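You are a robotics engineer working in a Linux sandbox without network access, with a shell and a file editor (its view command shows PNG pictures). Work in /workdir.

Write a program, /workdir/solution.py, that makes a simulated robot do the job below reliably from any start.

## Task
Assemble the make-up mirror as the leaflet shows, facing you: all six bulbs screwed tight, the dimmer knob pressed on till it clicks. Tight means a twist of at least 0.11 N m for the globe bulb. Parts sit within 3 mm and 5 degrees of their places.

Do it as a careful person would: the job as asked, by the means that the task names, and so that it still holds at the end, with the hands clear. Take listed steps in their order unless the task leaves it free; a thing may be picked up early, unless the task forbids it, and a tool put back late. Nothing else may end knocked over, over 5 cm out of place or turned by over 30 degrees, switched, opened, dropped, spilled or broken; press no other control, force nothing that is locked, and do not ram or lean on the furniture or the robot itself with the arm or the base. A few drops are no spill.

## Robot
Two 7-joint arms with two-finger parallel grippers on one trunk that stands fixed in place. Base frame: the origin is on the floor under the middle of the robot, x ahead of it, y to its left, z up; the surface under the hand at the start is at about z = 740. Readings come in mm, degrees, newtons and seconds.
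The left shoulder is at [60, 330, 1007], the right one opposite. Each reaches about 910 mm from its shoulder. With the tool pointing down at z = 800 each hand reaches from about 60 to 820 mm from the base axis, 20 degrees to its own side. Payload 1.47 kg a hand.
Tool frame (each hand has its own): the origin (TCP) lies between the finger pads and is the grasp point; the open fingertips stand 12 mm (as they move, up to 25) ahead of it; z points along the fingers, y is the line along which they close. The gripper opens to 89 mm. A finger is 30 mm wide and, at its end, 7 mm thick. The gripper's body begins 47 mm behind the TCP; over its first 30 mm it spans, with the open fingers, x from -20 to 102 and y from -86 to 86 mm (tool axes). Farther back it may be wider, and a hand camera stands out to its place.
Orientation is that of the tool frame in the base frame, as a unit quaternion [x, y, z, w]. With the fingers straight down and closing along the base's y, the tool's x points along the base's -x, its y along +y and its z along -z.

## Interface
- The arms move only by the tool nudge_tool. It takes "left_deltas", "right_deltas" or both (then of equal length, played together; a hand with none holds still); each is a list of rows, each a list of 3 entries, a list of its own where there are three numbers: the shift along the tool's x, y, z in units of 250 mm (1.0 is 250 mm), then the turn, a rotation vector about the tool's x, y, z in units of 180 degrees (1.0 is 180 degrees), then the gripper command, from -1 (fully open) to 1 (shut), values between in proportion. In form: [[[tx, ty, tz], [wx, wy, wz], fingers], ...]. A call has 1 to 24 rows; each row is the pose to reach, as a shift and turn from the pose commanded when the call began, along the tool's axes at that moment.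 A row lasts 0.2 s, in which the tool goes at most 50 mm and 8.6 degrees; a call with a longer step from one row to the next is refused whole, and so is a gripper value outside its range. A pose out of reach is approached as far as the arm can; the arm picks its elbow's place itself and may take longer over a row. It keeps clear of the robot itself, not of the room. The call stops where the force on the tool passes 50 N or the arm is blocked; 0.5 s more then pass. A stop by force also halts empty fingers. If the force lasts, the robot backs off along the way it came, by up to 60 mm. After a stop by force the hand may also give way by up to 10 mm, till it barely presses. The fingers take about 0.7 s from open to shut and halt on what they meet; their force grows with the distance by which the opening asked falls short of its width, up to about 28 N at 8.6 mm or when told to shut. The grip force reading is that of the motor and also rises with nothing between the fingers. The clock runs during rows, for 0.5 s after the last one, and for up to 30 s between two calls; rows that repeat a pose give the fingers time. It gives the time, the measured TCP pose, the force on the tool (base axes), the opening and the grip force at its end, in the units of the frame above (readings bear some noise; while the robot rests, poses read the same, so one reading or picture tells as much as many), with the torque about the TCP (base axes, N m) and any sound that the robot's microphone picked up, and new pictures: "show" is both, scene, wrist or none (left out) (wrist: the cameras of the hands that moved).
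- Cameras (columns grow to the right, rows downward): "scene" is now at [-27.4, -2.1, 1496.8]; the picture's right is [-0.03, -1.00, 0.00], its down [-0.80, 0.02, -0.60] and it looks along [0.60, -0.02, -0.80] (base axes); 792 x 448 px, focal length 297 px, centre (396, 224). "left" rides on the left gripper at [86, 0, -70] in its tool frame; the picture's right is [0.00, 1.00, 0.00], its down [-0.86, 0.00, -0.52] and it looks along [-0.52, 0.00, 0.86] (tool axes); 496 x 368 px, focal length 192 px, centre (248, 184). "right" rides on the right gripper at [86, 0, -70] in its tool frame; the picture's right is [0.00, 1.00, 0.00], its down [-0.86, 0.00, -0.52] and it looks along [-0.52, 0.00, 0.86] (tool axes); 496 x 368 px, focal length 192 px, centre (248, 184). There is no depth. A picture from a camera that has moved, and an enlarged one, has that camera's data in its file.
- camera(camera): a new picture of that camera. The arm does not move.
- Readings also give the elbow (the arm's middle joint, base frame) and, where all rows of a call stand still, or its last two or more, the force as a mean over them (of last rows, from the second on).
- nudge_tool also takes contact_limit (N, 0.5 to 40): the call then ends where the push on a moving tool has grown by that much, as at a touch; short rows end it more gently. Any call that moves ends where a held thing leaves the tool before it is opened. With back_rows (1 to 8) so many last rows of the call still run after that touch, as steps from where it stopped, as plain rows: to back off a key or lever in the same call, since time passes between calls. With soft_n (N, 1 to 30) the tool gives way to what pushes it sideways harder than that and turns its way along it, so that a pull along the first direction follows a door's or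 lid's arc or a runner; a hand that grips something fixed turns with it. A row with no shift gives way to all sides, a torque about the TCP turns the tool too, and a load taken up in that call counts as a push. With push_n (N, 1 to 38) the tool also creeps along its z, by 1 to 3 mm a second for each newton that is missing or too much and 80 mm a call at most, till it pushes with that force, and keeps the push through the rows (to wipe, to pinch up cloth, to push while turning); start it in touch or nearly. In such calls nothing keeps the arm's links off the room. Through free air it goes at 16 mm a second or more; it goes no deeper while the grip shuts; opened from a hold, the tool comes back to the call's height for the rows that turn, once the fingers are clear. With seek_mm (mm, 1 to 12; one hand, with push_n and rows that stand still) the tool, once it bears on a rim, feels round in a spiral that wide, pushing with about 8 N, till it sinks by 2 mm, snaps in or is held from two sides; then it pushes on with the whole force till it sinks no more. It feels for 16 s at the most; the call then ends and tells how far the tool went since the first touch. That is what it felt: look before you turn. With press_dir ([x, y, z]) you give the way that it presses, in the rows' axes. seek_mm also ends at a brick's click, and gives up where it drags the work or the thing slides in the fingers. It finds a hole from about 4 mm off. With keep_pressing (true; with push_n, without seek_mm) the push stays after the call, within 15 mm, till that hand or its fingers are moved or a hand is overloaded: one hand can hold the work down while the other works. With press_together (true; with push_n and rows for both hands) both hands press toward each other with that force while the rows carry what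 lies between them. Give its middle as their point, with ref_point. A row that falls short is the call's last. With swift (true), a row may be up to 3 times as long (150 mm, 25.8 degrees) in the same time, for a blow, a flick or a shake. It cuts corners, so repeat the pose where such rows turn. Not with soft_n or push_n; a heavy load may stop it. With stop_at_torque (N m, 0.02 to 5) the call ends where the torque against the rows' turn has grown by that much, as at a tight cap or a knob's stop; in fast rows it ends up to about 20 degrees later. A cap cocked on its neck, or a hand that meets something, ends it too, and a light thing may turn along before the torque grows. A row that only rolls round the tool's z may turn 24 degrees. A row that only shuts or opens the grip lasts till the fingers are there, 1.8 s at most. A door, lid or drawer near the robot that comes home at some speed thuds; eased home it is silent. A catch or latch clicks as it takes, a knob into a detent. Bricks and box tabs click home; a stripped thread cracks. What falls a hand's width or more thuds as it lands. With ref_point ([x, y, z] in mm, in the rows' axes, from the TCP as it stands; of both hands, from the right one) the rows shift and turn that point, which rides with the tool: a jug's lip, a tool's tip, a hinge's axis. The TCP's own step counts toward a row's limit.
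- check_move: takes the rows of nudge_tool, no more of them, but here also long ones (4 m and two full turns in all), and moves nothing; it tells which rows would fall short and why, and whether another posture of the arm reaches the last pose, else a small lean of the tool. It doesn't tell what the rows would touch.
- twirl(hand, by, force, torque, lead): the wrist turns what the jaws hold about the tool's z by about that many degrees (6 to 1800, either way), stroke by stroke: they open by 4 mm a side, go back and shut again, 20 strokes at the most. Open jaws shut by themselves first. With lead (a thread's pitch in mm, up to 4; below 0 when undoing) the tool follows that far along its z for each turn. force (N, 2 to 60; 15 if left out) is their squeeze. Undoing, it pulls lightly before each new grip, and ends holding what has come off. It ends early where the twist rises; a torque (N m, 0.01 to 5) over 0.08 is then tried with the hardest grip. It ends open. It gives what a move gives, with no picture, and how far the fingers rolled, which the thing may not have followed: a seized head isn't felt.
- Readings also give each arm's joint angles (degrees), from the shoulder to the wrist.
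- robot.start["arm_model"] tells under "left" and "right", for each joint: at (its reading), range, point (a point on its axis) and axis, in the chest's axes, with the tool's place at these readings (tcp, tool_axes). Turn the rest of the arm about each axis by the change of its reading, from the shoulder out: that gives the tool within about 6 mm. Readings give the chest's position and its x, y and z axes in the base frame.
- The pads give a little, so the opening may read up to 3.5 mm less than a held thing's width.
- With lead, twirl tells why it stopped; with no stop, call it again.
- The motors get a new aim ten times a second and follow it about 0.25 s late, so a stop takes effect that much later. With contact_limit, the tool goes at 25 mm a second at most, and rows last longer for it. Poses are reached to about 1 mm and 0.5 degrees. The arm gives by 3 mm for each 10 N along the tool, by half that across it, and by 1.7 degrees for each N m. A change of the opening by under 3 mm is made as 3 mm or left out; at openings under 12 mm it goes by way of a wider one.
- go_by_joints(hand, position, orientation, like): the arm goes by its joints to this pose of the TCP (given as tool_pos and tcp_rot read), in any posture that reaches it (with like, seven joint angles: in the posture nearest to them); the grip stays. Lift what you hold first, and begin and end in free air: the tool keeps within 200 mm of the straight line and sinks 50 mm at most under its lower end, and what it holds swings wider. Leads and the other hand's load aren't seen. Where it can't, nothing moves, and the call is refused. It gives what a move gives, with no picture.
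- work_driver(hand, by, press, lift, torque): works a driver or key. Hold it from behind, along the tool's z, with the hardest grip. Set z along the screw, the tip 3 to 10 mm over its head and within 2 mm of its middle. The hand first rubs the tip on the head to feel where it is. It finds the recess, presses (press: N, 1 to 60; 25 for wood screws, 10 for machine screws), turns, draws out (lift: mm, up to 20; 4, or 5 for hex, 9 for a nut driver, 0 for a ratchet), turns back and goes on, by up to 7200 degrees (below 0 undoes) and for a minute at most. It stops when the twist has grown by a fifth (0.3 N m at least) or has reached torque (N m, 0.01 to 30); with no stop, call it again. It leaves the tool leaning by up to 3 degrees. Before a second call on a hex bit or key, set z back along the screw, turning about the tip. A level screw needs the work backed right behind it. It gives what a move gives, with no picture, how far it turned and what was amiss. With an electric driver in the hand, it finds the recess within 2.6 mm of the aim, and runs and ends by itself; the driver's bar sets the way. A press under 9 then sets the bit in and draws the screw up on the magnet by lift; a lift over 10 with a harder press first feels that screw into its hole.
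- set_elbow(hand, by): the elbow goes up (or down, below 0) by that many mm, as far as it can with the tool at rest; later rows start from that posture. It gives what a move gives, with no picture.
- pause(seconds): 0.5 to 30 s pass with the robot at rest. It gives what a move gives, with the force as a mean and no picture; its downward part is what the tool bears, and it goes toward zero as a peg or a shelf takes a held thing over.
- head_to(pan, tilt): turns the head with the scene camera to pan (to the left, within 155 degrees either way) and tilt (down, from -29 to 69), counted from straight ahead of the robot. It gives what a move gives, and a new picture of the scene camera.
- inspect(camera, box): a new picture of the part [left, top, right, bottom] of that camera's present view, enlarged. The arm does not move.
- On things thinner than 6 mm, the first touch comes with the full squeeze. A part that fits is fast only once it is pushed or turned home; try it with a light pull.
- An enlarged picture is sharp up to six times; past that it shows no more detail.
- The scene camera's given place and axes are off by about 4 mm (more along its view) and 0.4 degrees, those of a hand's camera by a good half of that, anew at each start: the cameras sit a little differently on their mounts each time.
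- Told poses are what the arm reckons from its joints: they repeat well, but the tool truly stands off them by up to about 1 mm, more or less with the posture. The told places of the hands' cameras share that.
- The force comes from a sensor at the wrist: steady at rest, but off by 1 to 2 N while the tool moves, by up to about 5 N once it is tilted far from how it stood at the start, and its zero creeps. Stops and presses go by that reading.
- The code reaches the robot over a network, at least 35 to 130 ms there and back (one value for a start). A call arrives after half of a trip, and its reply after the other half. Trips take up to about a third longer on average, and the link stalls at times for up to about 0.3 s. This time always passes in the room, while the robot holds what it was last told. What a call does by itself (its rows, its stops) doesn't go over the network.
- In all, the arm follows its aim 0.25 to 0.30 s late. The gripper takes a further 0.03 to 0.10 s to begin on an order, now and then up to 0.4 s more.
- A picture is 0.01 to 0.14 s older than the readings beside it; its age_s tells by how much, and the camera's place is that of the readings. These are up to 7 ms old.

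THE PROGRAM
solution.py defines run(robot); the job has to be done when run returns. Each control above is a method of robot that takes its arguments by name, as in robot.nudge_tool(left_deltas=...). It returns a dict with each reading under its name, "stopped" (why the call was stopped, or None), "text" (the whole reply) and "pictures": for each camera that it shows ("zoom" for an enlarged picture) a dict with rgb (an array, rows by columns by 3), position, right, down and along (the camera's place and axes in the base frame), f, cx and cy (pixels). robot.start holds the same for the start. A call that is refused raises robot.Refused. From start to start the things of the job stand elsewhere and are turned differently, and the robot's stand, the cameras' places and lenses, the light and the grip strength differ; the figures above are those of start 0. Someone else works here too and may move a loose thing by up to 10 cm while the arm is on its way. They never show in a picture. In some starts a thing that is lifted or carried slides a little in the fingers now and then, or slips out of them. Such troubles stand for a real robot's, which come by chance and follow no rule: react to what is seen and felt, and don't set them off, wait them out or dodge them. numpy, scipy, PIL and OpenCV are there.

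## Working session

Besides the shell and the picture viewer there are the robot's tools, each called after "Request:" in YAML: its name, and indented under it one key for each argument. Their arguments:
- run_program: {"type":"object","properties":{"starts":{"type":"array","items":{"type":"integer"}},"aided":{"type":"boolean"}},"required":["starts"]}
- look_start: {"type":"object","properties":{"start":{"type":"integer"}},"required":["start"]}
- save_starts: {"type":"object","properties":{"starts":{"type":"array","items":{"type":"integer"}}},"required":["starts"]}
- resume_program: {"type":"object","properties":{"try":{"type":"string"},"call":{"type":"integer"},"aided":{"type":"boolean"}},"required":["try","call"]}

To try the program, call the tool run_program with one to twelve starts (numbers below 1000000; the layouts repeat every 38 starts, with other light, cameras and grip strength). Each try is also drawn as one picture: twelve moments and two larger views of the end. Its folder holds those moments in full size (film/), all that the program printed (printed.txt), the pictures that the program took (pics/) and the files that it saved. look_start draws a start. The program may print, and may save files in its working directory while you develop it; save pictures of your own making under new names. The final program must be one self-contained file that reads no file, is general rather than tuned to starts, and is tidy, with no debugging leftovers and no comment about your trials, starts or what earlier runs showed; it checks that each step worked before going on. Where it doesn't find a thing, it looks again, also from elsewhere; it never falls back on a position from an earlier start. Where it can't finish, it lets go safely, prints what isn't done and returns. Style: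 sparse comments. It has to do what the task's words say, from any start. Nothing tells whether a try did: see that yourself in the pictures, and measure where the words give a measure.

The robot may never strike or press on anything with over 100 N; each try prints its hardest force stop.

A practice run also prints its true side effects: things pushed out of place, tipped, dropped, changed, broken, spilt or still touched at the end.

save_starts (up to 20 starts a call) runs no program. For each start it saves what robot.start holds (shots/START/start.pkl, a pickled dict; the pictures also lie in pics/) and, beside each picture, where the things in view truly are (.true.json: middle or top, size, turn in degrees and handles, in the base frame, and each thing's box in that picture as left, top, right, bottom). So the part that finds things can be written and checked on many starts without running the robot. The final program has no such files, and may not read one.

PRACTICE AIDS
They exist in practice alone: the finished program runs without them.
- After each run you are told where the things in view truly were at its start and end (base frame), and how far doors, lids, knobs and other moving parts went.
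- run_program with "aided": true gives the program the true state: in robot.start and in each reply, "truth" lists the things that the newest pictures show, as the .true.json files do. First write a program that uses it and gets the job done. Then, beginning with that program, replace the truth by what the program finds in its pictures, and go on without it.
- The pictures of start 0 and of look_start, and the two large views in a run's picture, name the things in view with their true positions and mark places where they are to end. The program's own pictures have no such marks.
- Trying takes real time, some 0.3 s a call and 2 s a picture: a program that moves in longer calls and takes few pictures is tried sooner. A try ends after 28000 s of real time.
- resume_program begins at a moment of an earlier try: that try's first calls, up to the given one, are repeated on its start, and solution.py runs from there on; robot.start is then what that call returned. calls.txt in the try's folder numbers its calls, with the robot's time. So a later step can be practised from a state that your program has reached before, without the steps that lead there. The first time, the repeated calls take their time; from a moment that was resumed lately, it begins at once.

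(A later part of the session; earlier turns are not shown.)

```bash
cd /workdir; g(){ cut -c1-230 runs/$1/log.txt | sed 's/like=\[[^]]*\]//; s/ q=\[[^]]*\]//; s/ T=\[[^]]*\]//' | grep -v "bulb [0-9]* at.*yaw -26\|go_b"; }; echo == 659; g 057_start659 | grep -B17 "^Setback" | cut -c1-150; echo == 669; g 057_start669 | awk '/Setback: the fingers missed the dish/{p=1} p' | grep -B17 -A22 "^Setback: a bulb" | cut -c1-150
```

```text
== 659
#170 t=273.4 nudg8 L contact_limit=5 p=[487.5 188.8 780.7] F=[-1.2 0.2 2.0] op=51.1 
#171 t=275.2 nudg1 L  p=[488.2 189.9 781.6] F=[-0.2 1.7 4.2] op=39.5 
   grasp [-0.7 1.8 15.7] axis [0.71 -0.40 0.58] tool [0.25 -0.08 -0.97]
#172 t=277.0 nudg5 L  p=[488.0 188.6 834.8] F=[-0.5 0.2 -0.3] op=39.5 
>> check_hold left
   grasp [-0.3 0.1 16.2] axis [0.69 -0.44 0.57]
    bulb 16 at [501.1 183.6 816.7] err [-0.9 -0.4 -0.3] yaw -102.9/-95.0 tilt 69.7/70 (#173)
#174 t=283.4 nudg20 L  p=[509.2 206.3 856.1] F=[0.7 0.6 -1.3] op=39.5 
>> check_hold left
   grasp [0.8 -0.2 16.1] axis [0.74 -0.43 0.52]
    bulb 16 at [520.4 210.1 837.1] err [0.4 0.1 1.1] yaw 123.5/145.0 tilt 3.3/0 (#175)
#176 t=285.4 nudg4 L  p=[508.9 204.1 813.8] F=[0.3 1.0 -1.4] op=39.5 
#177 t=288.0 nudg10 L contact_limit=2.5 p=[509.7 205.5 797.6] F=[0.4 0.7 -1.1] op=39.5 stopped in row 10 (left hand): the force on the tool changed by
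#178 t=289.0 nudg1 L  p=[509.7 205.5 797.5] F=[0.2 0.9 -1.3] op=51.1 
#179 t=290.2 nudg3 L  p=[456.8 187.3 831.0] F=[0.6 1.3 -1.8] op=51.1 
!! stand_bulb: a bulb does not stay in its holder
!! install_frame: a bulb does not stay in its holder
Setback: a bulb does not stay in its holder.
== 669
#199 t=298.8 nudg8 L contact_limit=5 p=[577.3 252.9 780.6] F=[-0.3 0.6 0.2] op=50.9 
#200 t=300.5 nudg1 L  p=[577.4 252.8 781.0] F=[-0.4 0.1 0.6] op=40.0 
   grasp [0.3 0.1 14.2] axis [0.79 -0.27 0.55] tool [-0.23 0.10 -0.97]
#201 t=302.1 nudg5 L  p=[577.9 252.4 836.4] F=[-0.4 0.5 -0.4] op=40.0 
>> check_hold left
   grasp [-0.3 -0.1 15.4] axis [0.79 -0.29 0.54]
    bulb 23 at [563.9 252.1 819.3] err [-0.1 0.1 0.3] yaw 94.4/123.0 tilt 69.4/70 (#202)
>> check_hold left
   grasp [-1.5 -0.0 14.2] axis [0.74 -0.26 0.61]
    bulb 23 at [427.4 273.2 841.0] err [1.4 -1.8 2.0] yaw 3.4/69.0 tilt 5.1/10 (#211)
#212 t=315.4 nudg4 L  p=[423.8 284.4 812.0] F=[-0.7 -0.2 -0.3] op=39.0 
#213 t=316.6 nudg10 L contact_limit=2.5 p=[423.9 284.2 809.9] F=[0.0 0.3 0.3] op=39.0 stopped in row 3 (left hand): the force on the tool changed by a
#214 t=318.0 nudg4 L push_n=5 p=[424.2 284.6 809.7] F=[-1.4 -0.1 5.6] op=39.0 
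#215 t=334.8 nudg2 L push_n=5 seek_mm=4 p=[423.1 281.0 809.2] F=[4.1 0.1 4.8] op=39.0 the left tool went since the first touch: [-1.1, -3.6, -0.6]
#216 t=336.2 nudg4 L push_n=5 p=[422.6 281.1 809.4] F=[2.8 -0.2 5.0] op=39.0 
!! stand_bulb: a bulb does not go into its holder
!! install_frame: a bulb does not go into its holder
Setback: a bulb does not go into its holder.
>> clear_hand left
#217 t=337.0 nudg1 L  p=[422.3 281.1 809.4] F=[2.3 0.2 5.3] op=39.0 
>> set_down left
#218 t=338.9 nudg6 L contact_limit=8 p=[421.1 280.7 837.2] F=[-0.4 -0.3 -0.1] op=39.0 
#224 t=347.3 nudg3 L  p=[576.1 253.8 797.8] F=[-0.4 -0.4 -0.4] op=39.0 
#225 t=348.9 nudg12 L contact_limit=2.5 p=[576.6 253.5 780.2] F=[-0.1 0.5 0.7] op=39.0 stopped in row 6 (left hand): the force on the tool changed by 
#226 t=350.0 nudg1 L  p=[576.5 253.6 780.1] F=[-0.6 0.6 0.2] op=48.6 
#227 t=353.3 nudg5 L contact_limit=15 p=[596.5 247.9 841.9] F=[-0.7 0.3 0.3] op=48.6 
>> clear_hand right
>> survey
    frame at [366.5 45.3 789.0] err [-0.5 -0.7 -0.0] yaw -4.4/-4.0 tilt 0.0/0 (#238)
== saved c238 at call 238
    knob at [515.0 -49.9 769.7] err [-1.0 -0.9 -0.3] yaw -90.1/-91.0 tilt 0.0/0 (#238)
>> install_frame
>> look_round right
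#242 t=373.4 nudg2 R  p=[417.2 -277.3 912.8] F=[-0.2 0.2 0.2] op=89.0 
    bulb 31 at [455.8 -212.5 774.9] err [-10.2 -15.5 10.9] yaw 124.2/48.0 tilt 130.0/69 (#245)
    bulb 27 at [444.1 -312.9 765.1] err [-1.9 0.1 1.1] yaw -120.8/-6.0 tilt 69.9/69 (#245)
>> stand_bulb right bulb 27
>> take right bulb 27
#248 t=384.3 nudg2 R  p=[418.9 -294.3 850.4] F=[0.0 0.1 -0.1] op=50.9 
#250 t=385.3 nudg1 R  p=[425.9 -300.0 811.7] F=[-0.2 -0.2 -0.1] op=50.9 
```

```bash
cd /workdir && cat dev/an.py | head -30; python3 dev/an.py 057 2>&1 | tail -30 | cut -c1-200
```

```text
"""usage: an.py RUN [context] : setbacks with the lines before them, and odd events"""
import re, glob, sys
def short(l):
    l = re.sub(r' T=\[[^]]*\]', '', l); l = re.sub(r'hardest press.*?stops so far: \d+', '', l)
    if 'go_b' not in l: l = re.sub(r' q=\[[^]]*\]', '', l)
    return l.replace('the force on the tool changed by as much as was asked', 'touch')[:210]
n = int(sys.argv[2]) if len(sys.argv) > 2 else 6
for f in sorted(glob.glob(f'/workdir/runs/{sys.argv[1]}*/log.txt')):
    L = open(f).read().split('\n'); print('=====', f.split('/')[-2])
    for i, l in enumerate(L):
        if l.startswith('Setback') or l.startswith('BUG'):
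            for k in [x for x in L[max(0, i - n - 4):i] if not x.startswith('!!')][-n:] if n else []: print('     ', short(k))
            print(short(l))
        elif re.search(r'heard: (?!snap)|leant|REFUSED|left the tool|blocked', l): print('  *', short(l))
    F = [(max(abs(float(x)) for x in m[1].split()), l.split()[0]) for l in L for m in [re.search(r' F=\[(.*?)\]', l)] if m and 'push_n' not in l]
    print('  forces', sorted(F)[-3:], 'off', sorted((int(m[1]), l.split()[0]) for l in L for m in [re.search(r'off=(\d+)', l)] if m)[-3:])
    print('  knob', [re.search(r'F=\[.*?\]', l)[0] for l in L if re.search(r'push_n=(12|17|21)', l)], 'lean', [l.split()[-1] for l in L if 'frame_lean' in l])
===== 057_start668
  forces [(10.3, '#64'), (10.7, '#65'), (11.0, '#63')] off [(10, '#715'), (11, '#55'), (20, '#708')]
  knob ['F=[-4.1 -1.9 12.4]', 'F=[-5.3 -2.9 17.9]'] lean ['5.20', '1.15']
===== 057_start669
      >> take left dish
      #121 t=188.6 nudg5 L  p=[531.1 346.2 849.5] F=[-0.6 0.2 -0.2] op=66.9 
      #123 t=189.6 nudg1 L  p=[529.7 347.1 809.4] F=[-0.2 0.5 -0.6] op=66.9 
      #124 t=191.8 nudg8 L contact_limit=5 p=[529.7 346.8 777.1] F=[-0.3 0.1 0.4] op=66.9 
      #125 t=193.2 nudg1 L  p=[529.7 346.8 777.2] F=[-0.2 0.3 0.2] op=0.0 
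      #126 t=194.6 nudg1 L  p=[529.7 346.8 777.2] F=[-0.2 0.2 0.1] op=67.2 
Setback: the fingers missed the dish.
          bulb 23 at [427.4 273.2 841.0] err [1.4 -1.8 2.0] yaw 3.4/69.0 tilt 5.1/10 (#211)
      #212 t=315.4 nudg4 L  p=[423.8 284.4 812.0] F=[-0.7 -0.2 -0.3] op=39.0 
      #213 t=316.6 nudg10 L contact_limit=2.5 p=[423.9 284.2 809.9] F=[0.0 0.3 0.3] op=39.0 stopped in row 3 (left hand): touch; the commanded pose now lies on the row's line, as far along as the tool
      #214 t=318.0 nudg4 L push_n=5 p=[424.2 284.6 809.7] F=[-1.4 -0.1 5.6] op=39.0 
      #215 t=334.8 nudg2 L push_n=5 seek_mm=4 p=[423.1 281.0 809.2] F=[4.1 0.1 4.8] op=39.0 the left tool went since the first touch: [-1.1, -3.6, -0.6]
      #216 t=336.2 nudg4 L push_n=5 p=[422.6 281.1 809.4] F=[2.8 -0.2 5.0] op=39.0 
Setback: a bulb does not go into its holder.
      #383 t=603.3 nudg1 L  p=[422.8 270.1 828.3] F=[-0.5 0.0 -0.2] op=50.6 
      #384 t=605.5 nudg8 L contact_limit=5 p=[422.9 269.2 795.3] F=[-0.4 0.3 -0.1] op=50.6 
      #385 t=606.7 nudg1 L  p=[423.0 269.1 795.5] F=[-0.4 0.2 0.3] op=39.0 
         grasp [0.1 0.2 7.8] axis [0.00 0.01 1.00] tool [0.01 -0.00 -1.00]
      #386 t=608.3 nudg5 L  p=[422.9 269.0 866.0] F=[-0.8 0.0 -0.6] op=39.0 
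         check_bulb: grasp [-0.16 -0.47 8.02] axis [-0.257 -0.094 0.962]
Setback: the left arm finds no way there.
  forces [(10.9, '#78'), (10.9, '#79'), (11.0, '#77')] off [(13, '#536'), (17, '#274'), (26, '#275')]
  knob ['F=[1.5 2.8 4.1]', 'F=[-0.8 -1.2 17.0]'] lean ['4.04', '-0.08']
===== 057_start672
  forces [(10.7, '#63'), (10.8, '#60'), (11.0, '#61')] off [(19, '#232'), (23, '#300'), (30, '#432')]
  knob ['F=[-2.8 -1.6 12.8]', 'F=[-4.1 -2.7 19.1]'] lean ['4.48', '0.40']
```

```bash
cd /workdir; ls; diff -r src dev/src_run056 && echo same
```

```text
dev
pics
runs
shots
solution.py
src
start0
v
same
```

```bash
cd /workdir; cat src/*.py > solution.py; python3 -m py_compile solution.py && echo ok; wc -l solution.py; awk 'length>120' solution.py | head; python3 dev/unused.py; grep -n -i -E "truth|open\(|pickle|dbg|trial|start [0-9]|run 0" solution.py | head -20; grep -n "^import\|^from" solution.py; cp solution.py dev/final_v1.py; sed -n 1,40p solution.py
```

```text
ok
2615 solution.py
unused top run
unused local tongue_outline {'eye'}
unused local holder_outline {'eye'}
unused local table_outline {'eye'}
unused local leaflet_outline {'eye'}
longest lines [120, 120, 120, 119, 119, 119, 119, 119, 119, 119, 119, 119, 119, 119, 119, 118, 118, 118, 118, 118] 0 0
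2:import cv2
3:import numpy as np
4:from scipy.spatial.transform import Rotation
"""Assembles the make-up mirror: foot, knob, dish, frame, then six bulbs."""
import cv2
import numpy as np
from scipy.spatial.transform import Rotation

X, Y, Z = np.eye(3)
TABLE = 740.0


class Trouble(Exception):
    """A step did not work out."""


class Cramped(Trouble):
    """There is no room or reach for a move."""


class Moved(Trouble):
    """A thing is not where it was seen."""


class Slipped(Trouble):
    """A held thing left the fingers."""


# ---------------------------------------------------------------- geometry

def norm(v):
    return np.linalg.norm(v, axis=-1)


def unit(v):
    v = np.asarray(v, float)
    return v / np.maximum(norm(v), 1e-9)[..., None]


def wrap(degrees, period=360):
    return (degrees + period / 2) % period - period / 2
```

```bash
cd /workdir; cat src/k_run.py; grep -n "#" solution.py | head -80
```

```text
    # -- setbacks

    def sweep(self, kind):
        """Looks over the table with the hands' cameras while something of this kind is missing."""
        for x, y in ((330, 200), (130, 330), (480, 160), (380, 430), (130, 100)):
            for arm in self.arms:
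                if not self.missing(kind):
                    return
                point = self.table + (x, y * arm.sign, 0)
                arm.other.park()
                try:
                    picture = self.look_round(arm, point, reach=190)
                except Cramped:
                    continue
                if kind in ROUND:
                    self.note_round(kind, picture, point, 190)
                elif kind != 'bulb':
                    (self.note_foot if kind == 'foot' else self.note_frame)(picture, point, 190)

    def search(self, kind):
        """Looks for a missing thing with the scene camera, then with the hands' cameras."""
        self.survey()
        self.sweep(kind)
        if not self.loose(kind):
            self.empty = []
            raise Trouble(f'no {kind} is to be seen')

    def set_down(self, arm):
        """Puts the held thing back where it was taken, or failing that straight down."""
        T = arm.source
        try:
            if arm.held != 'foot':
                if arm.load[2, 3] < TABLE + 85:
                    arm.move(shift(0, 0, 30) @ arm.pose, step=5, contact_limit=8)
                arm.travel(*[shift(0, 0, up) @ T @ arm.grasp for up in (60, 0)])
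                arm.move(shift(0, 0, 17) @ T @ arm.grasp, step=20)
                if self.holder_under(T[:3, 3]):
                    arm.insert(T, -Z, 7)
        except Slipped:
            return
        except Trouble as trouble:
            print(f'Setback: {trouble}.')
        arm.move(shift(0, 0, TABLE - arm.pose[2, 3]) @ arm.pose, step=5, contact_limit=2.5)

    def clear_hand(self, arm):
        """Lets go of what the hand holds, unless it is the frame, and draws it back from what is near."""
        if arm.held and arm.grip(0) > 10:
            if arm is self.bearer:
                arm.move(shift(0, 0, 40) @ arm.pose, step=10, contact_limit=15)
                return
            self.set_down(arm)
        arm.held = None
        if arm.width < arm.opening - 3:
            arm.grip(min(89, arm.opening + 10))
        if self.room.hand_clearance(arm.pose, arm.balls()) < 30:
            try:
                arm.move(arm.pose @ shift(0, 0, -65), step=15, contact_limit=15)
            except Trouble:
                arm.move(shift(40 * (Z + arm.inward)) @ arm.pose, step=15, contact_limit=15)

    def next_step(self):
        if not self.calibrated:
            return self.prepare
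        if 'knob' in self.fitted and 'foot' in self.fitted and not self.snaps:
            return self.press_knob
        for name, step in zip(PARTS, (self.turn_foot, self.install_knob, self.install_dish, self.install_frame)):
            if name not in self.fitted:
                if self.bearer:
                    return step if name == 'frame' else self.lay_frame
                if name not in self.places:
                    self.search(name)
                return step
        if len(self.tight) < 6:
            return self.install_bulb
        return None if self.righted else self.right_frame

    def work(self):
        """Takes the steps in their order; after a setback it clears the hands, looks again and goes on."""
        unsure = False
        while self.in_a_row < 6 and self.setbacks < 25:
            try:
                if unsure:
                    for arm in self.arms:
                        self.clear_hand(arm)
                    if self.calibrated:
                        self.survey()
                    unsure = False
                step = self.next_step()
                if step is None:
                    self.survey()
                    if self.next_step() is None:
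                        return
                else:
                    step()
                    self.in_a_row, self.left.vain, self.right.vain = 0, [], []
            except Exception as trouble:
                print(f'Setback: {trouble}.')
                self.in_a_row, self.setbacks, unsure = self.in_a_row + 1, self.setbacks + 1, True
                for arm in self.arms:
                    arm.vain.append(arm.pose)

    def finish(self):
        for arm in self.arms:
            for act in (self.lay_frame if self.bearer else lambda: None, lambda: self.clear_hand(arm), arm.park):
                try:
                    act()
                except Exception as trouble:
                    print(f'Setback: {trouble}.')
        undone = [f'the {name} is not in place' for name in PARTS if name not in self.fitted]
        if 'knob' in self.fitted and not self.snaps:
            undone.append('the knob has not clicked')
        if len(self.tight) < 6:
            undone.append(f'{6 - len(self.tight)} of the bulbs are not tight')
        elif not self.righted:
            undone.append('the frame may lean in its slot')
        print(f'Not done: {"; ".join(undone)}.' if undone else 'The mirror is assembled and all six bulbs are tight.')


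def run(robot):
    job = Job(robot)
    job.work()
    job.finish()
26:# ---------------------------------------------------------------- geometry
110:# ---------------------------------------------------------------- the room and the arms
329:    # -- plain moves
387:    # -- planned moves
535:# ---------------------------------------------------------------- pictures
537:# Weights on a picture's layers (light, red over blue, magenta over green) that tell a thing from its ground.
659:# Edges are rows of: point, direction along the edge, direction out of the thing, layer weights.
835:# ---------------------------------------------------------------- the parts
841:# The frame's origin is the middle of its plate: x across, y up, z out of its face.
844:# The foot's origin is under its middle: x to its right, y to its back.
848:# A board's origin is the middle of its floor; y points to the side with the holders.
850:# A bulb's origin is the centre of its globe; z points to its base.
914:# The knob and the dish: outline when upright, colour, radius and height; then colour and corners of the profile.
1009:# ---------------------------------------------------------------- finding things
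1289:# ---------------------------------------------------------------- the bench
1390:    # -- the scene camera
1517:    # -- the hand cameras
1603:    # -- taking and putting
1695:# ---------------------------------------------------------------- the job
1697:# How far ahead of the TCP a globe's centre is held: from the side, and end on.
1699:# How steeply the hand comes at the lying frame's edge.
1701:# The hand's tilt and roll as it takes a tumbled part, and how far it can then swing that before it meets the table.
1703:# How far a globe's centre stands out from the socket's mouth.
1705:# The thread's lead in mm a degree, the degrees for which it surely runs free, and the twist to reach in N m.
1745:    # -- bulbs into the holders
1864:    # -- 1: the foot
1956:    # -- 2 and 3: the knob and the dish
2068:        # Pressed straight down, the outstretched arm would drag the knob outward.
2112:    # -- 4: the frame
2296:    # -- 5: the bulbs
2494:    # -- setbacks
```

Request:
run_program:
  starts: [27,28,29,30,31,32,33,34,35,36,37]
  aided: false

```text
start 27: the program ran to its end; ended at 1180 s after 783 calls; force stops 0; side effects: none; picture: runs/058_start27/film.png
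truly, at the start (base frame, mm): mirror foot middle [664.0, -83.0, 767.0], turned -74.0 degrees; mirror frame middle [445.0, -61.0, 789.0], turned 0.0 degrees; ring dish middle [636.0, 247.0, 761.0], turned 27.0 degrees; dimmer knob middle [439.0, -380.0, 757.0], turned 90.0 degrees; globe bulb middle [502.0, 278.0, 764.0], turned 105.0 degrees; globe bulb middle [515.0, 137.0, 764.0], turned -164.0 degrees; globe bulb middle [695.0, 96.0, 756.0], turned 17.0 degrees; globe bulb middle [478.0, -286.0, 767.0], turned -76.0 degrees; globe bulb middle [486.0, -384.0, 764.0], turned 175.0 degrees; globe bulb middle [543.0, -298.0, 769.0], turned -116.0 degrees; frame rest middle [445.0, -65.0, 756.0], turned -90.0 degrees; grey bulb board middle [555.0, 205.0, 750.0], turned -90.0 degrees; black bulb board middle [533.0, -363.0, 750.0], turned -105.0 degrees
truly, at the end (base frame, mm): mirror foot middle [614.0, -58.0, 767.0], turned -90.0 degrees; mirror frame middle [635.0, -58.0, 913.0], turned -90.0 degrees; ring dish middle [596.0, 2.0, 773.0], turned 97.0 degrees; dimmer knob middle [592.0, -124.0, 770.0], turned -91.0 degrees; globe bulb middle [601.0, 16.0, 1034.0], turned -90.0 degrees; globe bulb middle [601.0, 16.0, 944.0], turned -90.0 degrees; globe bulb middle [601.0, 16.0, 854.0], turned -90.0 degrees; globe bulb middle [602.0, -132.0, 854.0], turned -90.0 degrees; globe bulb middle [602.0, -132.0, 944.0], turned -90.0 degrees; globe bulb middle [602.0, -132.0, 1034.0], turned 90.0 degrees; black bulb board middle [530.0, -363.0, 750.0], turned -104.0 degrees
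The mirror is assembled and all six bulbs are tight.

start 28: the program ran to its end; ended at 1109 s after 694 calls; force stops 0; side effects: none; picture: runs/058_start28/film.png
truly, at the start (base frame, mm): mirror foot middle [742.0, -130.0, 767.0], turned -46.0 degrees; mirror frame middle [473.0, -73.0, 789.0], turned 5.0 degrees; ring dish middle [669.0, 261.0, 761.0], turned 173.0 degrees; dimmer knob middle [736.0, -277.0, 749.0], turned -72.0 degrees; globe bulb middle [567.0, 247.0, 764.0], turned 8.0 degrees; globe bulb middle [626.0, 234.0, 764.0], turned 93.0 degrees; globe bulb middle [676.0, 156.0, 765.0], turned -160.0 degrees; globe bulb middle [678.0, -319.0, 764.0], turned 65.0 degrees; globe bulb middle [569.0, -426.0, 767.0], turned -35.0 degrees; globe bulb middle [682.0, -387.0, 764.0], turned 172.0 degrees; frame rest middle [474.0, -77.0, 756.0], turned -85.0 degrees; grey bulb board middle [600.0, 214.0, 750.0], turned -91.0 degrees
truly, at the end (base frame, mm): mirror foot middle [646.0, -37.0, 767.0], turned -90.0 degrees; mirror frame middle [668.0, -37.0, 913.0], turned -90.0 degrees; ring dish middle [628.0, 22.0, 773.0], turned -117.0 degrees; dimmer knob middle [624.0, -103.0, 770.0], turned -90.0 degrees; globe bulb middle [634.0, 37.0, 854.0], turned 90.0 degrees; globe bulb middle [634.0, 37.0, 944.0], turned -90.0 degrees; globe bulb middle [634.0, 37.0, 1034.0], turned 90.0 degrees; globe bulb middle [634.0, -111.0, 944.0], turned 90.0 degrees; globe bulb middle [634.0, -111.0, 1034.0], turned 90.0 degrees; globe bulb middle [634.0, -111.0, 854.0], turned 90.0 degrees
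The mirror is assembled and all six bulbs are tight.

start 29: the program ran to its end; ended at 607 s after 400 calls; force stops 0; side effects: none; picture: runs/058_start29/film.png
truly, at the start (base frame, mm): mirror foot middle [675.0, -122.0, 767.0], turned 17.0 degrees; mirror frame middle [445.0, -61.0, 789.0], turned 0.0 degrees; ring dish middle [585.0, 235.0, 761.0], turned -90.0 degrees; dimmer knob middle [626.0, -297.0, 757.0], turned -112.0 degrees; globe bulb middle [484.0, 229.0, 764.0], turned -96.0 degrees; globe bulb middle [423.0, 112.0, 765.0], turned -68.0 degrees; globe bulb middle [658.0, 290.0, 761.0], turned 99.0 degrees; globe bulb middle [299.0, -395.0, 759.0], turned -168.0 degrees; globe bulb middle [506.0, -364.0, 764.0], turned -96.0 degrees; globe bulb middle [602.0, -378.0, 764.0], turned 139.0 degrees; frame rest middle [445.0, -65.0, 756.0], turned -90.0 degrees; grey bulb board middle [555.0, 205.0, 750.0], turned -90.0 degrees; black bulb board middle [555.0, -335.0, 750.0], turned -90.0 degrees
truly, at the end (base frame, mm): mirror foot middle [615.0, -51.0, 767.0], turned -90.0 degrees; mirror frame middle [445.0, -61.0, 789.0], turned 0.0 degrees; ring dish middle [596.0, 8.0, 773.0], turned -101.0 degrees; dimmer knob middle [593.0, -117.0, 770.0], turned -88.0 degrees; globe bulb middle [538.0, 176.0, 778.0], turned 55.0 degrees; globe bulb middle [423.0, 112.0, 765.0], turned -68.0 degrees; globe bulb middle [598.0, 177.0, 778.0], turned 126.0 degrees; globe bulb middle [481.0, -305.0, 778.0], turned -100.0 degrees; globe bulb middle [540.0, -304.0, 778.0], turned -50.0 degrees; globe bulb middle [600.0, -304.0, 778.0], turned 144.0 degrees; black bulb board middle [555.0, -335.0, 750.0], turned -90.0 degrees
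Setback: the fingers met something by the dish.
Setback: the left arm finds no way there.
Setback: the left arm finds no way there.
Setback: the left arm finds no way there.
Setback: the left arm finds no way there.
Setback: the left arm finds no way there.
Setback: the left arm finds no way there.
Not done: the frame is not in place; 6 of the bulbs are not tight.

start 30: the program ran to its end; ended at 1104 s after 713 calls; force stops 0; side effects: none; picture: runs/058_start30/film.png
truly, at the start (base frame, mm): mirror foot middle [642.0, 23.0, 767.0], turned 76.0 degrees; mirror frame middle [434.0, 31.0, 789.0], turned -1.0 degrees; ring dish middle [568.0, 377.0, 761.0], turned 124.0 degrees; dimmer knob middle [500.0, -187.0, 757.0], turned 89.0 degrees; globe bulb middle [455.0, 310.0, 765.0], turned -96.0 degrees; globe bulb middle [743.0, 351.0, 756.0], turned -140.0 degrees; globe bulb middle [600.0, 297.0, 778.0], turned -90.0 degrees; globe bulb middle [632.0, -245.0, 764.0], turned -90.0 degrees; globe bulb middle [728.0, -109.0, 756.0], turned -167.0 degrees; globe bulb middle [652.0, -328.0, 756.0], turned -74.0 degrees; frame rest middle [434.0, 27.0, 756.0], turned -91.0 degrees; grey bulb board middle [555.0, 327.0, 750.0], turned -90.0 degrees; black bulb board middle [555.0, -235.0, 750.0], turned -90.0 degrees
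truly, at the end (base frame, mm): mirror foot middle [604.0, 28.0, 767.0], turned -90.0 degrees; mirror frame middle [626.0, 28.0, 913.0], turned -90.0 degrees; ring dish middle [586.0, 88.0, 773.0], turned 98.0 degrees; dimmer knob middle [582.0, -38.0, 770.0], turned -90.0 degrees; globe bulb middle [592.0, 102.0, 854.0], turned 90.0 degrees; globe bulb middle [592.0, 102.0, 944.0], turned 90.0 degrees; globe bulb middle [592.0, 102.0, 1034.0], turned -90.0 degrees; globe bulb middle [592.0, -46.0, 1034.0], turned -90.0 degrees; globe bulb middle [592.0, -46.0, 944.0], turned -90.0 degrees; globe bulb middle [592.0, -46.0, 854.0], turned 90.0 degrees; grey bulb board middle [551.0, 328.0, 750.0], turned -90.0 degrees; black bulb board middle [554.0, -235.0, 750.0], turned -90.0 degrees
The mirror is assembled and all six bulbs are tight.

start 31: the program ran to its end; ended at 1235 s after 757 calls; force stops 0; side effects: none; picture: runs/058_start31/film.png
truly, at the start (base frame, mm): mirror foot middle [638.0, -73.0, 767.0], turned -11.0 degrees; mirror frame middle [385.0, -33.0, 789.0], turned 1.0 degrees; ring dish middle [489.0, 272.0, 761.0], turned -18.0 degrees; dimmer knob middle [454.0, -279.0, 757.0], turned -75.0 degrees; globe bulb middle [460.0, 301.0, 764.0], turned 43.0 degrees; globe bulb middle [289.0, 157.0, 756.0], turned -74.0 degrees; globe bulb middle [564.0, 204.0, 767.0], turned 150.0 degrees; globe bulb middle [404.0, -306.0, 768.0], turned -172.0 degrees; globe bulb middle [453.0, -347.0, 764.0], turned 29.0 degrees; globe bulb middle [657.0, -376.0, 756.0], turned -145.0 degrees; grey bulb board middle [505.0, 255.0, 750.0], turned -90.0 degrees; frame rest middle [385.0, -37.0, 756.0], turned -89.0 degrees; black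 bulb board middle [499.0, -311.0, 750.0], turned -85.0 degrees; bulb mirror leaflet middle [792.0, 321.0, 873.0], turned -106.0 degrees
truly, at the end (base frame, mm): mirror foot middle [553.0, 0.0, 767.0], turned -90.0 degrees; mirror frame middle [574.0, 0.0, 913.0], turned -90.0 degrees; ring dish middle [535.0, 60.0, 773.0], turned -47.0 degrees; dimmer knob middle [531.0, -66.0, 770.0], turned -90.0 degrees; globe bulb middle [540.0, 74.0, 854.0], turned 90.0 degrees; globe bulb middle [540.0, 74.0, 944.0], turned 90.0 degrees; globe bulb middle [540.0, 74.0, 1034.0], turned 90.0 degrees; globe bulb middle [541.0, -74.0, 1034.0], turned 90.0 degrees; globe bulb middle [541.0, -74.0, 854.0], turned -90.0 degrees; globe bulb middle [541.0, -74.0, 944.0], turned 90.0 degrees; black bulb board middle [500.0, -308.0, 750.0], turned -85.0 degrees; grey bulb board middle [501.0, 255.0, 750.0], turned -90.0 degrees
Setback: the fingers met something by the bulb.
The mirror is assembled and all six bulbs are tight.

start 32: the program ran to its end; ended at 1213 s after 767 calls; force stops 0; side effects: none; picture: runs/058_start32/film.png
truly, at the start (base frame, mm): mirror foot middle [684.0, 2.0, 767.0], turned -94.0 degrees; mirror frame middle [503.0, 24.0, 789.0], turned 0.0 degrees; ring dish middle [629.0, 341.0, 761.0], turned -87.0 degrees; dimmer knob middle [697.0, -271.0, 757.0], turned 178.0 degrees; globe bulb middle [628.0, 179.0, 765.0], turned -128.0 degrees; globe bulb middle [763.0, 407.0, 756.0], turned -112.0 degrees; globe bulb middle [525.0, 351.0, 764.0], turned 170.0 degrees; globe bulb middle [599.0, -277.0, 764.0], turned 14.0 degrees; globe bulb middle [536.0, -272.0, 764.0], turned 19.0 degrees; globe bulb middle [647.0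, -174.0, 767.0], turned 87.0 degrees; frame rest middle [503.0, 20.0, 756.0], turned -90.0 degrees; black bulb board middle [605.0, -235.0, 750.0], turned -90.0 degrees; grey bulb board middle [601.0, 310.0, 750.0], turned -87.0 degrees
truly, at the end (base frame, mm): mirror foot middle [673.0, 8.0, 767.0], turned -90.0 degrees; mirror frame middle [694.0, 8.0, 913.0], turned -90.0 degrees; ring dish middle [655.0, 67.0, 773.0], turned -158.0 degrees; dimmer knob middle [651.0, -58.0, 770.0], turned -90.0 degrees; globe bulb middle [660.0, 82.0, 1034.0], turned 90.0 degrees; globe bulb middle [660.0, 82.0, 854.0], turned 90.0 degrees; globe bulb middle [660.0, 82.0, 944.0], turned 90.0 degrees; globe bulb middle [661.0, -66.0, 854.0], turned -90.0 degrees; globe bulb middle [661.0, -66.0, 1034.0], turned 90.0 degrees; globe bulb middle [661.0, -66.0, 944.0], turned -90.0 degrees
The mirror is assembled and all six bulbs are tight.

start 33: the program ran to its end; ended at 1153 s after 735 calls; force stops 0; side effects: none; picture: runs/058_start33/film.png
truly, at the start (base frame, mm): mirror foot middle [655.0, -125.0, 767.0], turned 108.0 degrees; mirror frame middle [406.0, -61.0, 789.0], turned 3.0 degrees; ring dish middle [535.0, 235.0, 761.0], turned -90.0 degrees; dimmer knob middle [568.0, -386.0, 757.0], turned 175.0 degrees; globe bulb middle [437.0, 269.0, 764.0], turned 5.0 degrees; globe bulb middle [625.0, 192.0, 761.0], turned 56.0 degrees; globe bulb middle [509.0, 151.0, 764.0], turned 12.0 degrees; globe bulb middle [427.0, -271.0, 768.0], turned -98.0 degrees; globe bulb middle [373.0, -298.0, 756.0], turned -23.0 degrees; globe bulb middle [541.0, -333.0, 764.0], turned -44.0 degrees; grey bulb board middle [505.0, 205.0, 750.0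], turned -90.0 degrees; frame rest middle [406.0, -65.0, 756.0], turned -87.0 degrees; black bulb board middle [505.0, -335.0, 750.0], turned -90.0 degrees; bulb mirror leaflet middle [786.0, 291.0, 873.0], turned -87.0 degrees
truly, at the end (base frame, mm): mirror foot middle [574.0, -31.0, 767.0], turned -91.0 degrees; mirror frame middle [595.0, -31.0, 913.0], turned -91.0 degrees; ring dish middle [557.0, 30.0, 773.0], turned -121.0 degrees; dimmer knob middle [551.0, -97.0, 770.0], turned -92.0 degrees; globe bulb middle [562.0, 43.0, 1034.0], turned 89.0 degrees; globe bulb middle [562.0, 43.0, 854.0], turned 89.0 degrees; globe bulb middle [562.0, 43.0, 944.0], turned 89.0 degrees; globe bulb middle [561.0, -105.0, 854.0], turned -91.0 degrees; globe bulb middle [561.0, -105.0, 1034.0], turned 89.0 degrees; globe bulb middle [561.0, -105.0, 944.0], turned -91.0 degrees; black bulb board middle [504.0, -336.0, 750.0], turned -89.0 degrees; grey bulb board middle [504.0, 207.0, 750.0], turned -90.0 degrees
The mirror is assembled and all six bulbs are tight.

start 34: the program ran to its end; ended at 1267 s after 796 calls; force stops 0; side effects: none; picture: runs/058_start34/film.png
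truly, at the start (base frame, mm): mirror foot middle [635.0, -133.0, 767.0], turned 142.0 degrees; mirror frame middle [391.0, -61.0, 789.0], turned -1.0 degrees; ring dish middle [468.0, 253.0, 761.0], turned -70.0 degrees; dimmer knob middle [559.0, -291.0, 758.0], turned 142.0 degrees; globe bulb middle [575.0, 278.0, 764.0], turned -31.0 degrees; globe bulb middle [426.0, 194.0, 764.0], turned 38.0 degrees; globe bulb middle [585.0, 185.0, 764.0], turned 25.0 degrees; globe bulb middle [443.0, -393.0, 765.0], turned -125.0 degrees; globe bulb middle [495.0, -315.0, 778.0], turned -92.0 degrees; globe bulb middle [726.0, -285.0, 756.0], turned 92.0 degrees; frame rest middle [391.0, -65.0, 756.0], turned -91.0 degrees; grey bulb board middle [503.0, 213.0, 750.0], turned -76.0 degrees; black bulb board middle [508.0, -345.0, 750.0], turned -92.0 degrees
truly, at the end (base frame, mm): mirror foot middle [561.0, -46.0, 767.0], turned -90.0 degrees; mirror frame middle [583.0, -46.0, 913.0], turned -90.0 degrees; ring dish middle [543.0, 14.0, 773.0], turned -79.0 degrees; dimmer knob middle [539.0, -112.0, 770.0], turned -91.0 degrees; globe bulb middle [549.0, 29.0, 854.0], turned -90.0 degrees; globe bulb middle [549.0, 29.0, 944.0], turned 90.0 degrees; globe bulb middle [549.0, 29.0, 1034.0], turned -90.0 degrees; globe bulb middle [548.0, -119.0, 854.0], turned 90.0 degrees; globe bulb middle [548.0, -119.0, 944.0], turned -90.0 degrees; globe bulb middle [548.0, -119.0, 1034.0], turned 90.0 degrees; black bulb board middle [508.0, -345.0, 750.0], turned -93.0 degrees; grey bulb board middle [502.0, 213.0, 750.0], turned -76.0 degrees
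Setback: a thing slipped out of the fingers.
The mirror is assembled and all six bulbs are tight.

start 35: the program ran to its end; ended at 1130 s after 724 calls; force stops 0; side effects: none; picture: runs/058_start35/film.png
truly, at the start (base frame, mm): mirror foot middle [729.0, -95.0, 767.0], turned 70.0 degrees; mirror frame middle [490.0, -51.0, 789.0], turned -4.0 degrees; ring dish middle [636.0, 240.0, 761.0], turned -97.0 degrees; dimmer knob middle [666.0, -363.0, 757.0], turned 80.0 degrees; globe bulb middle [545.0, 281.0, 764.0], turned 11.0 degrees; globe bulb middle [623.0, 157.0, 767.0], turned -96.0 degrees; globe bulb middle [803.0, 264.0, 756.0], turned -140.0 degrees; globe bulb middle [440.0, -397.0, 756.0], turned 155.0 degrees; globe bulb middle [723.0, -250.0, 756.0], turned 109.0 degrees; globe bulb middle [617.0, -443.0, 759.0], turned -137.0 degrees; frame rest middle [490.0, -55.0, 756.0], turned -94.0 degrees; grey bulb board middle [603.0, 214.0, 750.0], turned -97.0 degrees; black bulb board middle [605.0, -335.0, 750.0], turned -90.0 degrees
truly, at the end (base frame, mm): mirror foot middle [663.0, -60.0, 767.0], turned -90.0 degrees; mirror frame middle [682.0, -60.0, 913.0], turned -90.0 degrees; ring dish middle [645.0, -1.0, 773.0], turned -124.0 degrees; dimmer knob middle [640.0, -126.0, 770.0], turned -90.0 degrees; globe bulb middle [647.0, 14.0, 943.0], turned 84.0 degrees; globe bulb middle [645.0, 14.0, 1033.0], turned 89.0 degrees; globe bulb middle [650.0, 14.0, 853.0], turned -91.0 degrees; globe bulb middle [649.0, -134.0, 853.0], turned -93.0 degrees; globe bulb middle [646.0, -134.0, 943.0], turned -88.0 degrees; globe bulb middle [617.0, -443.0, 759.0], turned -137.0 degrees
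Setback: the fingers met something by the dish.
Setback: no bulb can be taken end on.
Setback: no bulb can be taken end on.
Setback: no bulb can be taken end on.
Setback: no bulb can be taken end on.
Setback: no bulb can be taken end on.
Setback: no bulb can be taken end on.
Not done: 1 of the bulbs are not tight.

start 36: the program ran to its end; ended at 1294 s after 778 calls; force stops 0; side effects: none; picture: runs/058_start36/film.png
truly, at the start (base frame, mm): mirror foot middle [731.0, 2.0, 767.0], turned -83.0 degrees; mirror frame middle [484.0, 26.0, 789.0], turned 2.0 degrees; ring dish middle [599.0, 348.0, 761.0], turned 87.0 degrees; dimmer knob middle [512.0, -266.0, 757.0], turned 64.0 degrees; globe bulb middle [560.0, 258.0, 768.0], turned 46.0 degrees; globe bulb middle [725.0, 233.0, 761.0], turned -60.0 degrees; globe bulb middle [687.0, 411.0, 756.0], turned 103.0 degrees; globe bulb middle [507.0, -192.0, 764.0], turned -107.0 degrees; globe bulb middle [729.0, -185.0, 759.0], turned 48.0 degrees; globe bulb middle [630.0, -294.0, 765.0], turned -149.0 degrees; frame rest middle [484.0, 22.0, 756.0], turned -88.0 degrees; black bulb board middle [605.0, -235.0, 750.0], turned -90.0 degrees; grey bulb board middle [605.0, 305.0, 750.0], turned -90.0 degrees
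truly, at the end (base frame, mm): mirror foot middle [652.0, 18.0, 767.0], turned -90.0 degrees; mirror frame middle [673.0, 18.0, 913.0], turned -90.0 degrees; ring dish middle [634.0, 78.0, 773.0], turned 77.0 degrees; dimmer knob middle [629.0, -48.0, 770.0], turned -91.0 degrees; globe bulb middle [640.0, 92.0, 944.0], turned 90.0 degrees; globe bulb middle [640.0, 92.0, 1034.0], turned -90.0 degrees; globe bulb middle [640.0, 92.0, 854.0], turned 90.0 degrees; globe bulb middle [639.0, -56.0, 854.0], turned 90.0 degrees; globe bulb middle [639.0, -56.0, 944.0], turned 90.0 degrees; globe bulb middle [639.0, -56.0, 1034.0], turned 90.0 degrees
The mirror is assembled and all six bulbs are tight.

start 37: the program ran to its end; ended at 1314 s after 818 calls; force stops 0; side effects: none; picture: runs/058_start37/film.png
truly, at the start (base frame, mm): mirror foot middle [633.0, 74.0, 767.0], turned 79.0 degrees; mirror frame middle [383.0, 68.0, 789.0], turned 1.0 degrees; ring dish middle [535.0, 385.0, 761.0], turned -90.0 degrees; dimmer knob middle [422.0, -237.0, 757.0], turned 64.0 degrees; globe bulb middle [540.0, 260.0, 765.0], turned -85.0 degrees; globe bulb middle [458.0, 391.0, 764.0], turned -69.0 degrees; globe bulb middle [692.0, 263.0, 759.0], turned 170.0 degrees; globe bulb middle [540.0, -270.0, 761.0], turned -83.0 degrees; globe bulb middle [527.0, -47.0, 759.0], turned -20.0 degrees; globe bulb middle [511.0, -190.0, 767.0], turned -17.0 degrees; frame rest middle [383.0, 64.0, 756.0], turned -89.0 degrees; grey bulb board middle [505.0, 355.0, 750.0], turned -90.0 degrees; black bulb board middle [505.0, -185.0, 750.0], turned -90.0 degrees
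truly, at the end (base frame, mm): mirror foot middle [551.0, 77.0, 767.0], turned -90.0 degrees; mirror frame middle [572.0, 77.0, 913.0], turned -90.0 degrees; ring dish middle [533.0, 137.0, 773.0], turned -140.0 degrees; dimmer knob middle [528.0, 11.0, 770.0], turned -90.0 degrees; globe bulb middle [539.0, 151.0, 1034.0], turned 90.0 degrees; globe bulb middle [539.0, 151.0, 944.0], turned -90.0 degrees; globe bulb middle [539.0, 151.0, 854.0], turned -91.0 degrees; globe bulb middle [538.0, 3.0, 944.0], turned -90.0 degrees; globe bulb middle [537.0, 3.0, 1034.0], turned -90.0 degrees; globe bulb middle [538.0, 3.0, 854.0], turned 90.0 degrees; grey bulb board middle [506.0, 356.0, 750.0], turned -90.0 degrees; black bulb board middle [504.0, -187.0, 750.0], turned -89.0 degrees
Setback: the fingers met something by the bulb.
The mirror is assembled and all six bulbs are tight.
```

```bash
cd /workdir; ls runs/058_start29 runs/058_start29/film | head -40; tail -30 runs/058_start29/calls.txt | cut -c1-220
```

```text
runs/058_start29:
calls.txt
film
film.png
pics
printed.txt
solution.py

runs/058_start29/film:
00_0s.png
01_17s.png
02_47s.png
03_77s.png
04_102s.png
05_135s.png
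06_180s.png
07_230s.png
08_296s.png
09_397s.png
10_495s.png
11_607s.png
371 568.1 s inspect
372 570.2 s go_by_joints
373 571.4 s go_by_joints
374 572.6 s go_by_joints
375 574.5 s go_by_joints
376 575.7 s go_by_joints
377 577.0 s go_by_joints
378 577.1 s inspect
379 577.4 s inspect
380 582.9 s go_by_joints
381 584.0 s go_by_joints
382 585.2 s go_by_joints
383 586.4 s go_by_joints
384 587.6 s go_by_joints
385 588.9 s go_by_joints
386 589.1 s inspect
387 589.2 s inspect
388 589.3 s inspect
389 589.4 s inspect
390 593.2 s inspect
391 593.4 s inspect
392 593.5 s inspect
393 595.8 s go_by_joints
394 597.4 s go_by_joints
395 599.0 s go_by_joints
396 599.1 s inspect
397 599.3 s inspect
398 604.1 s go_by_joints
399 605.7 s go_by_joints
400 607.2 s go_by_joints
```

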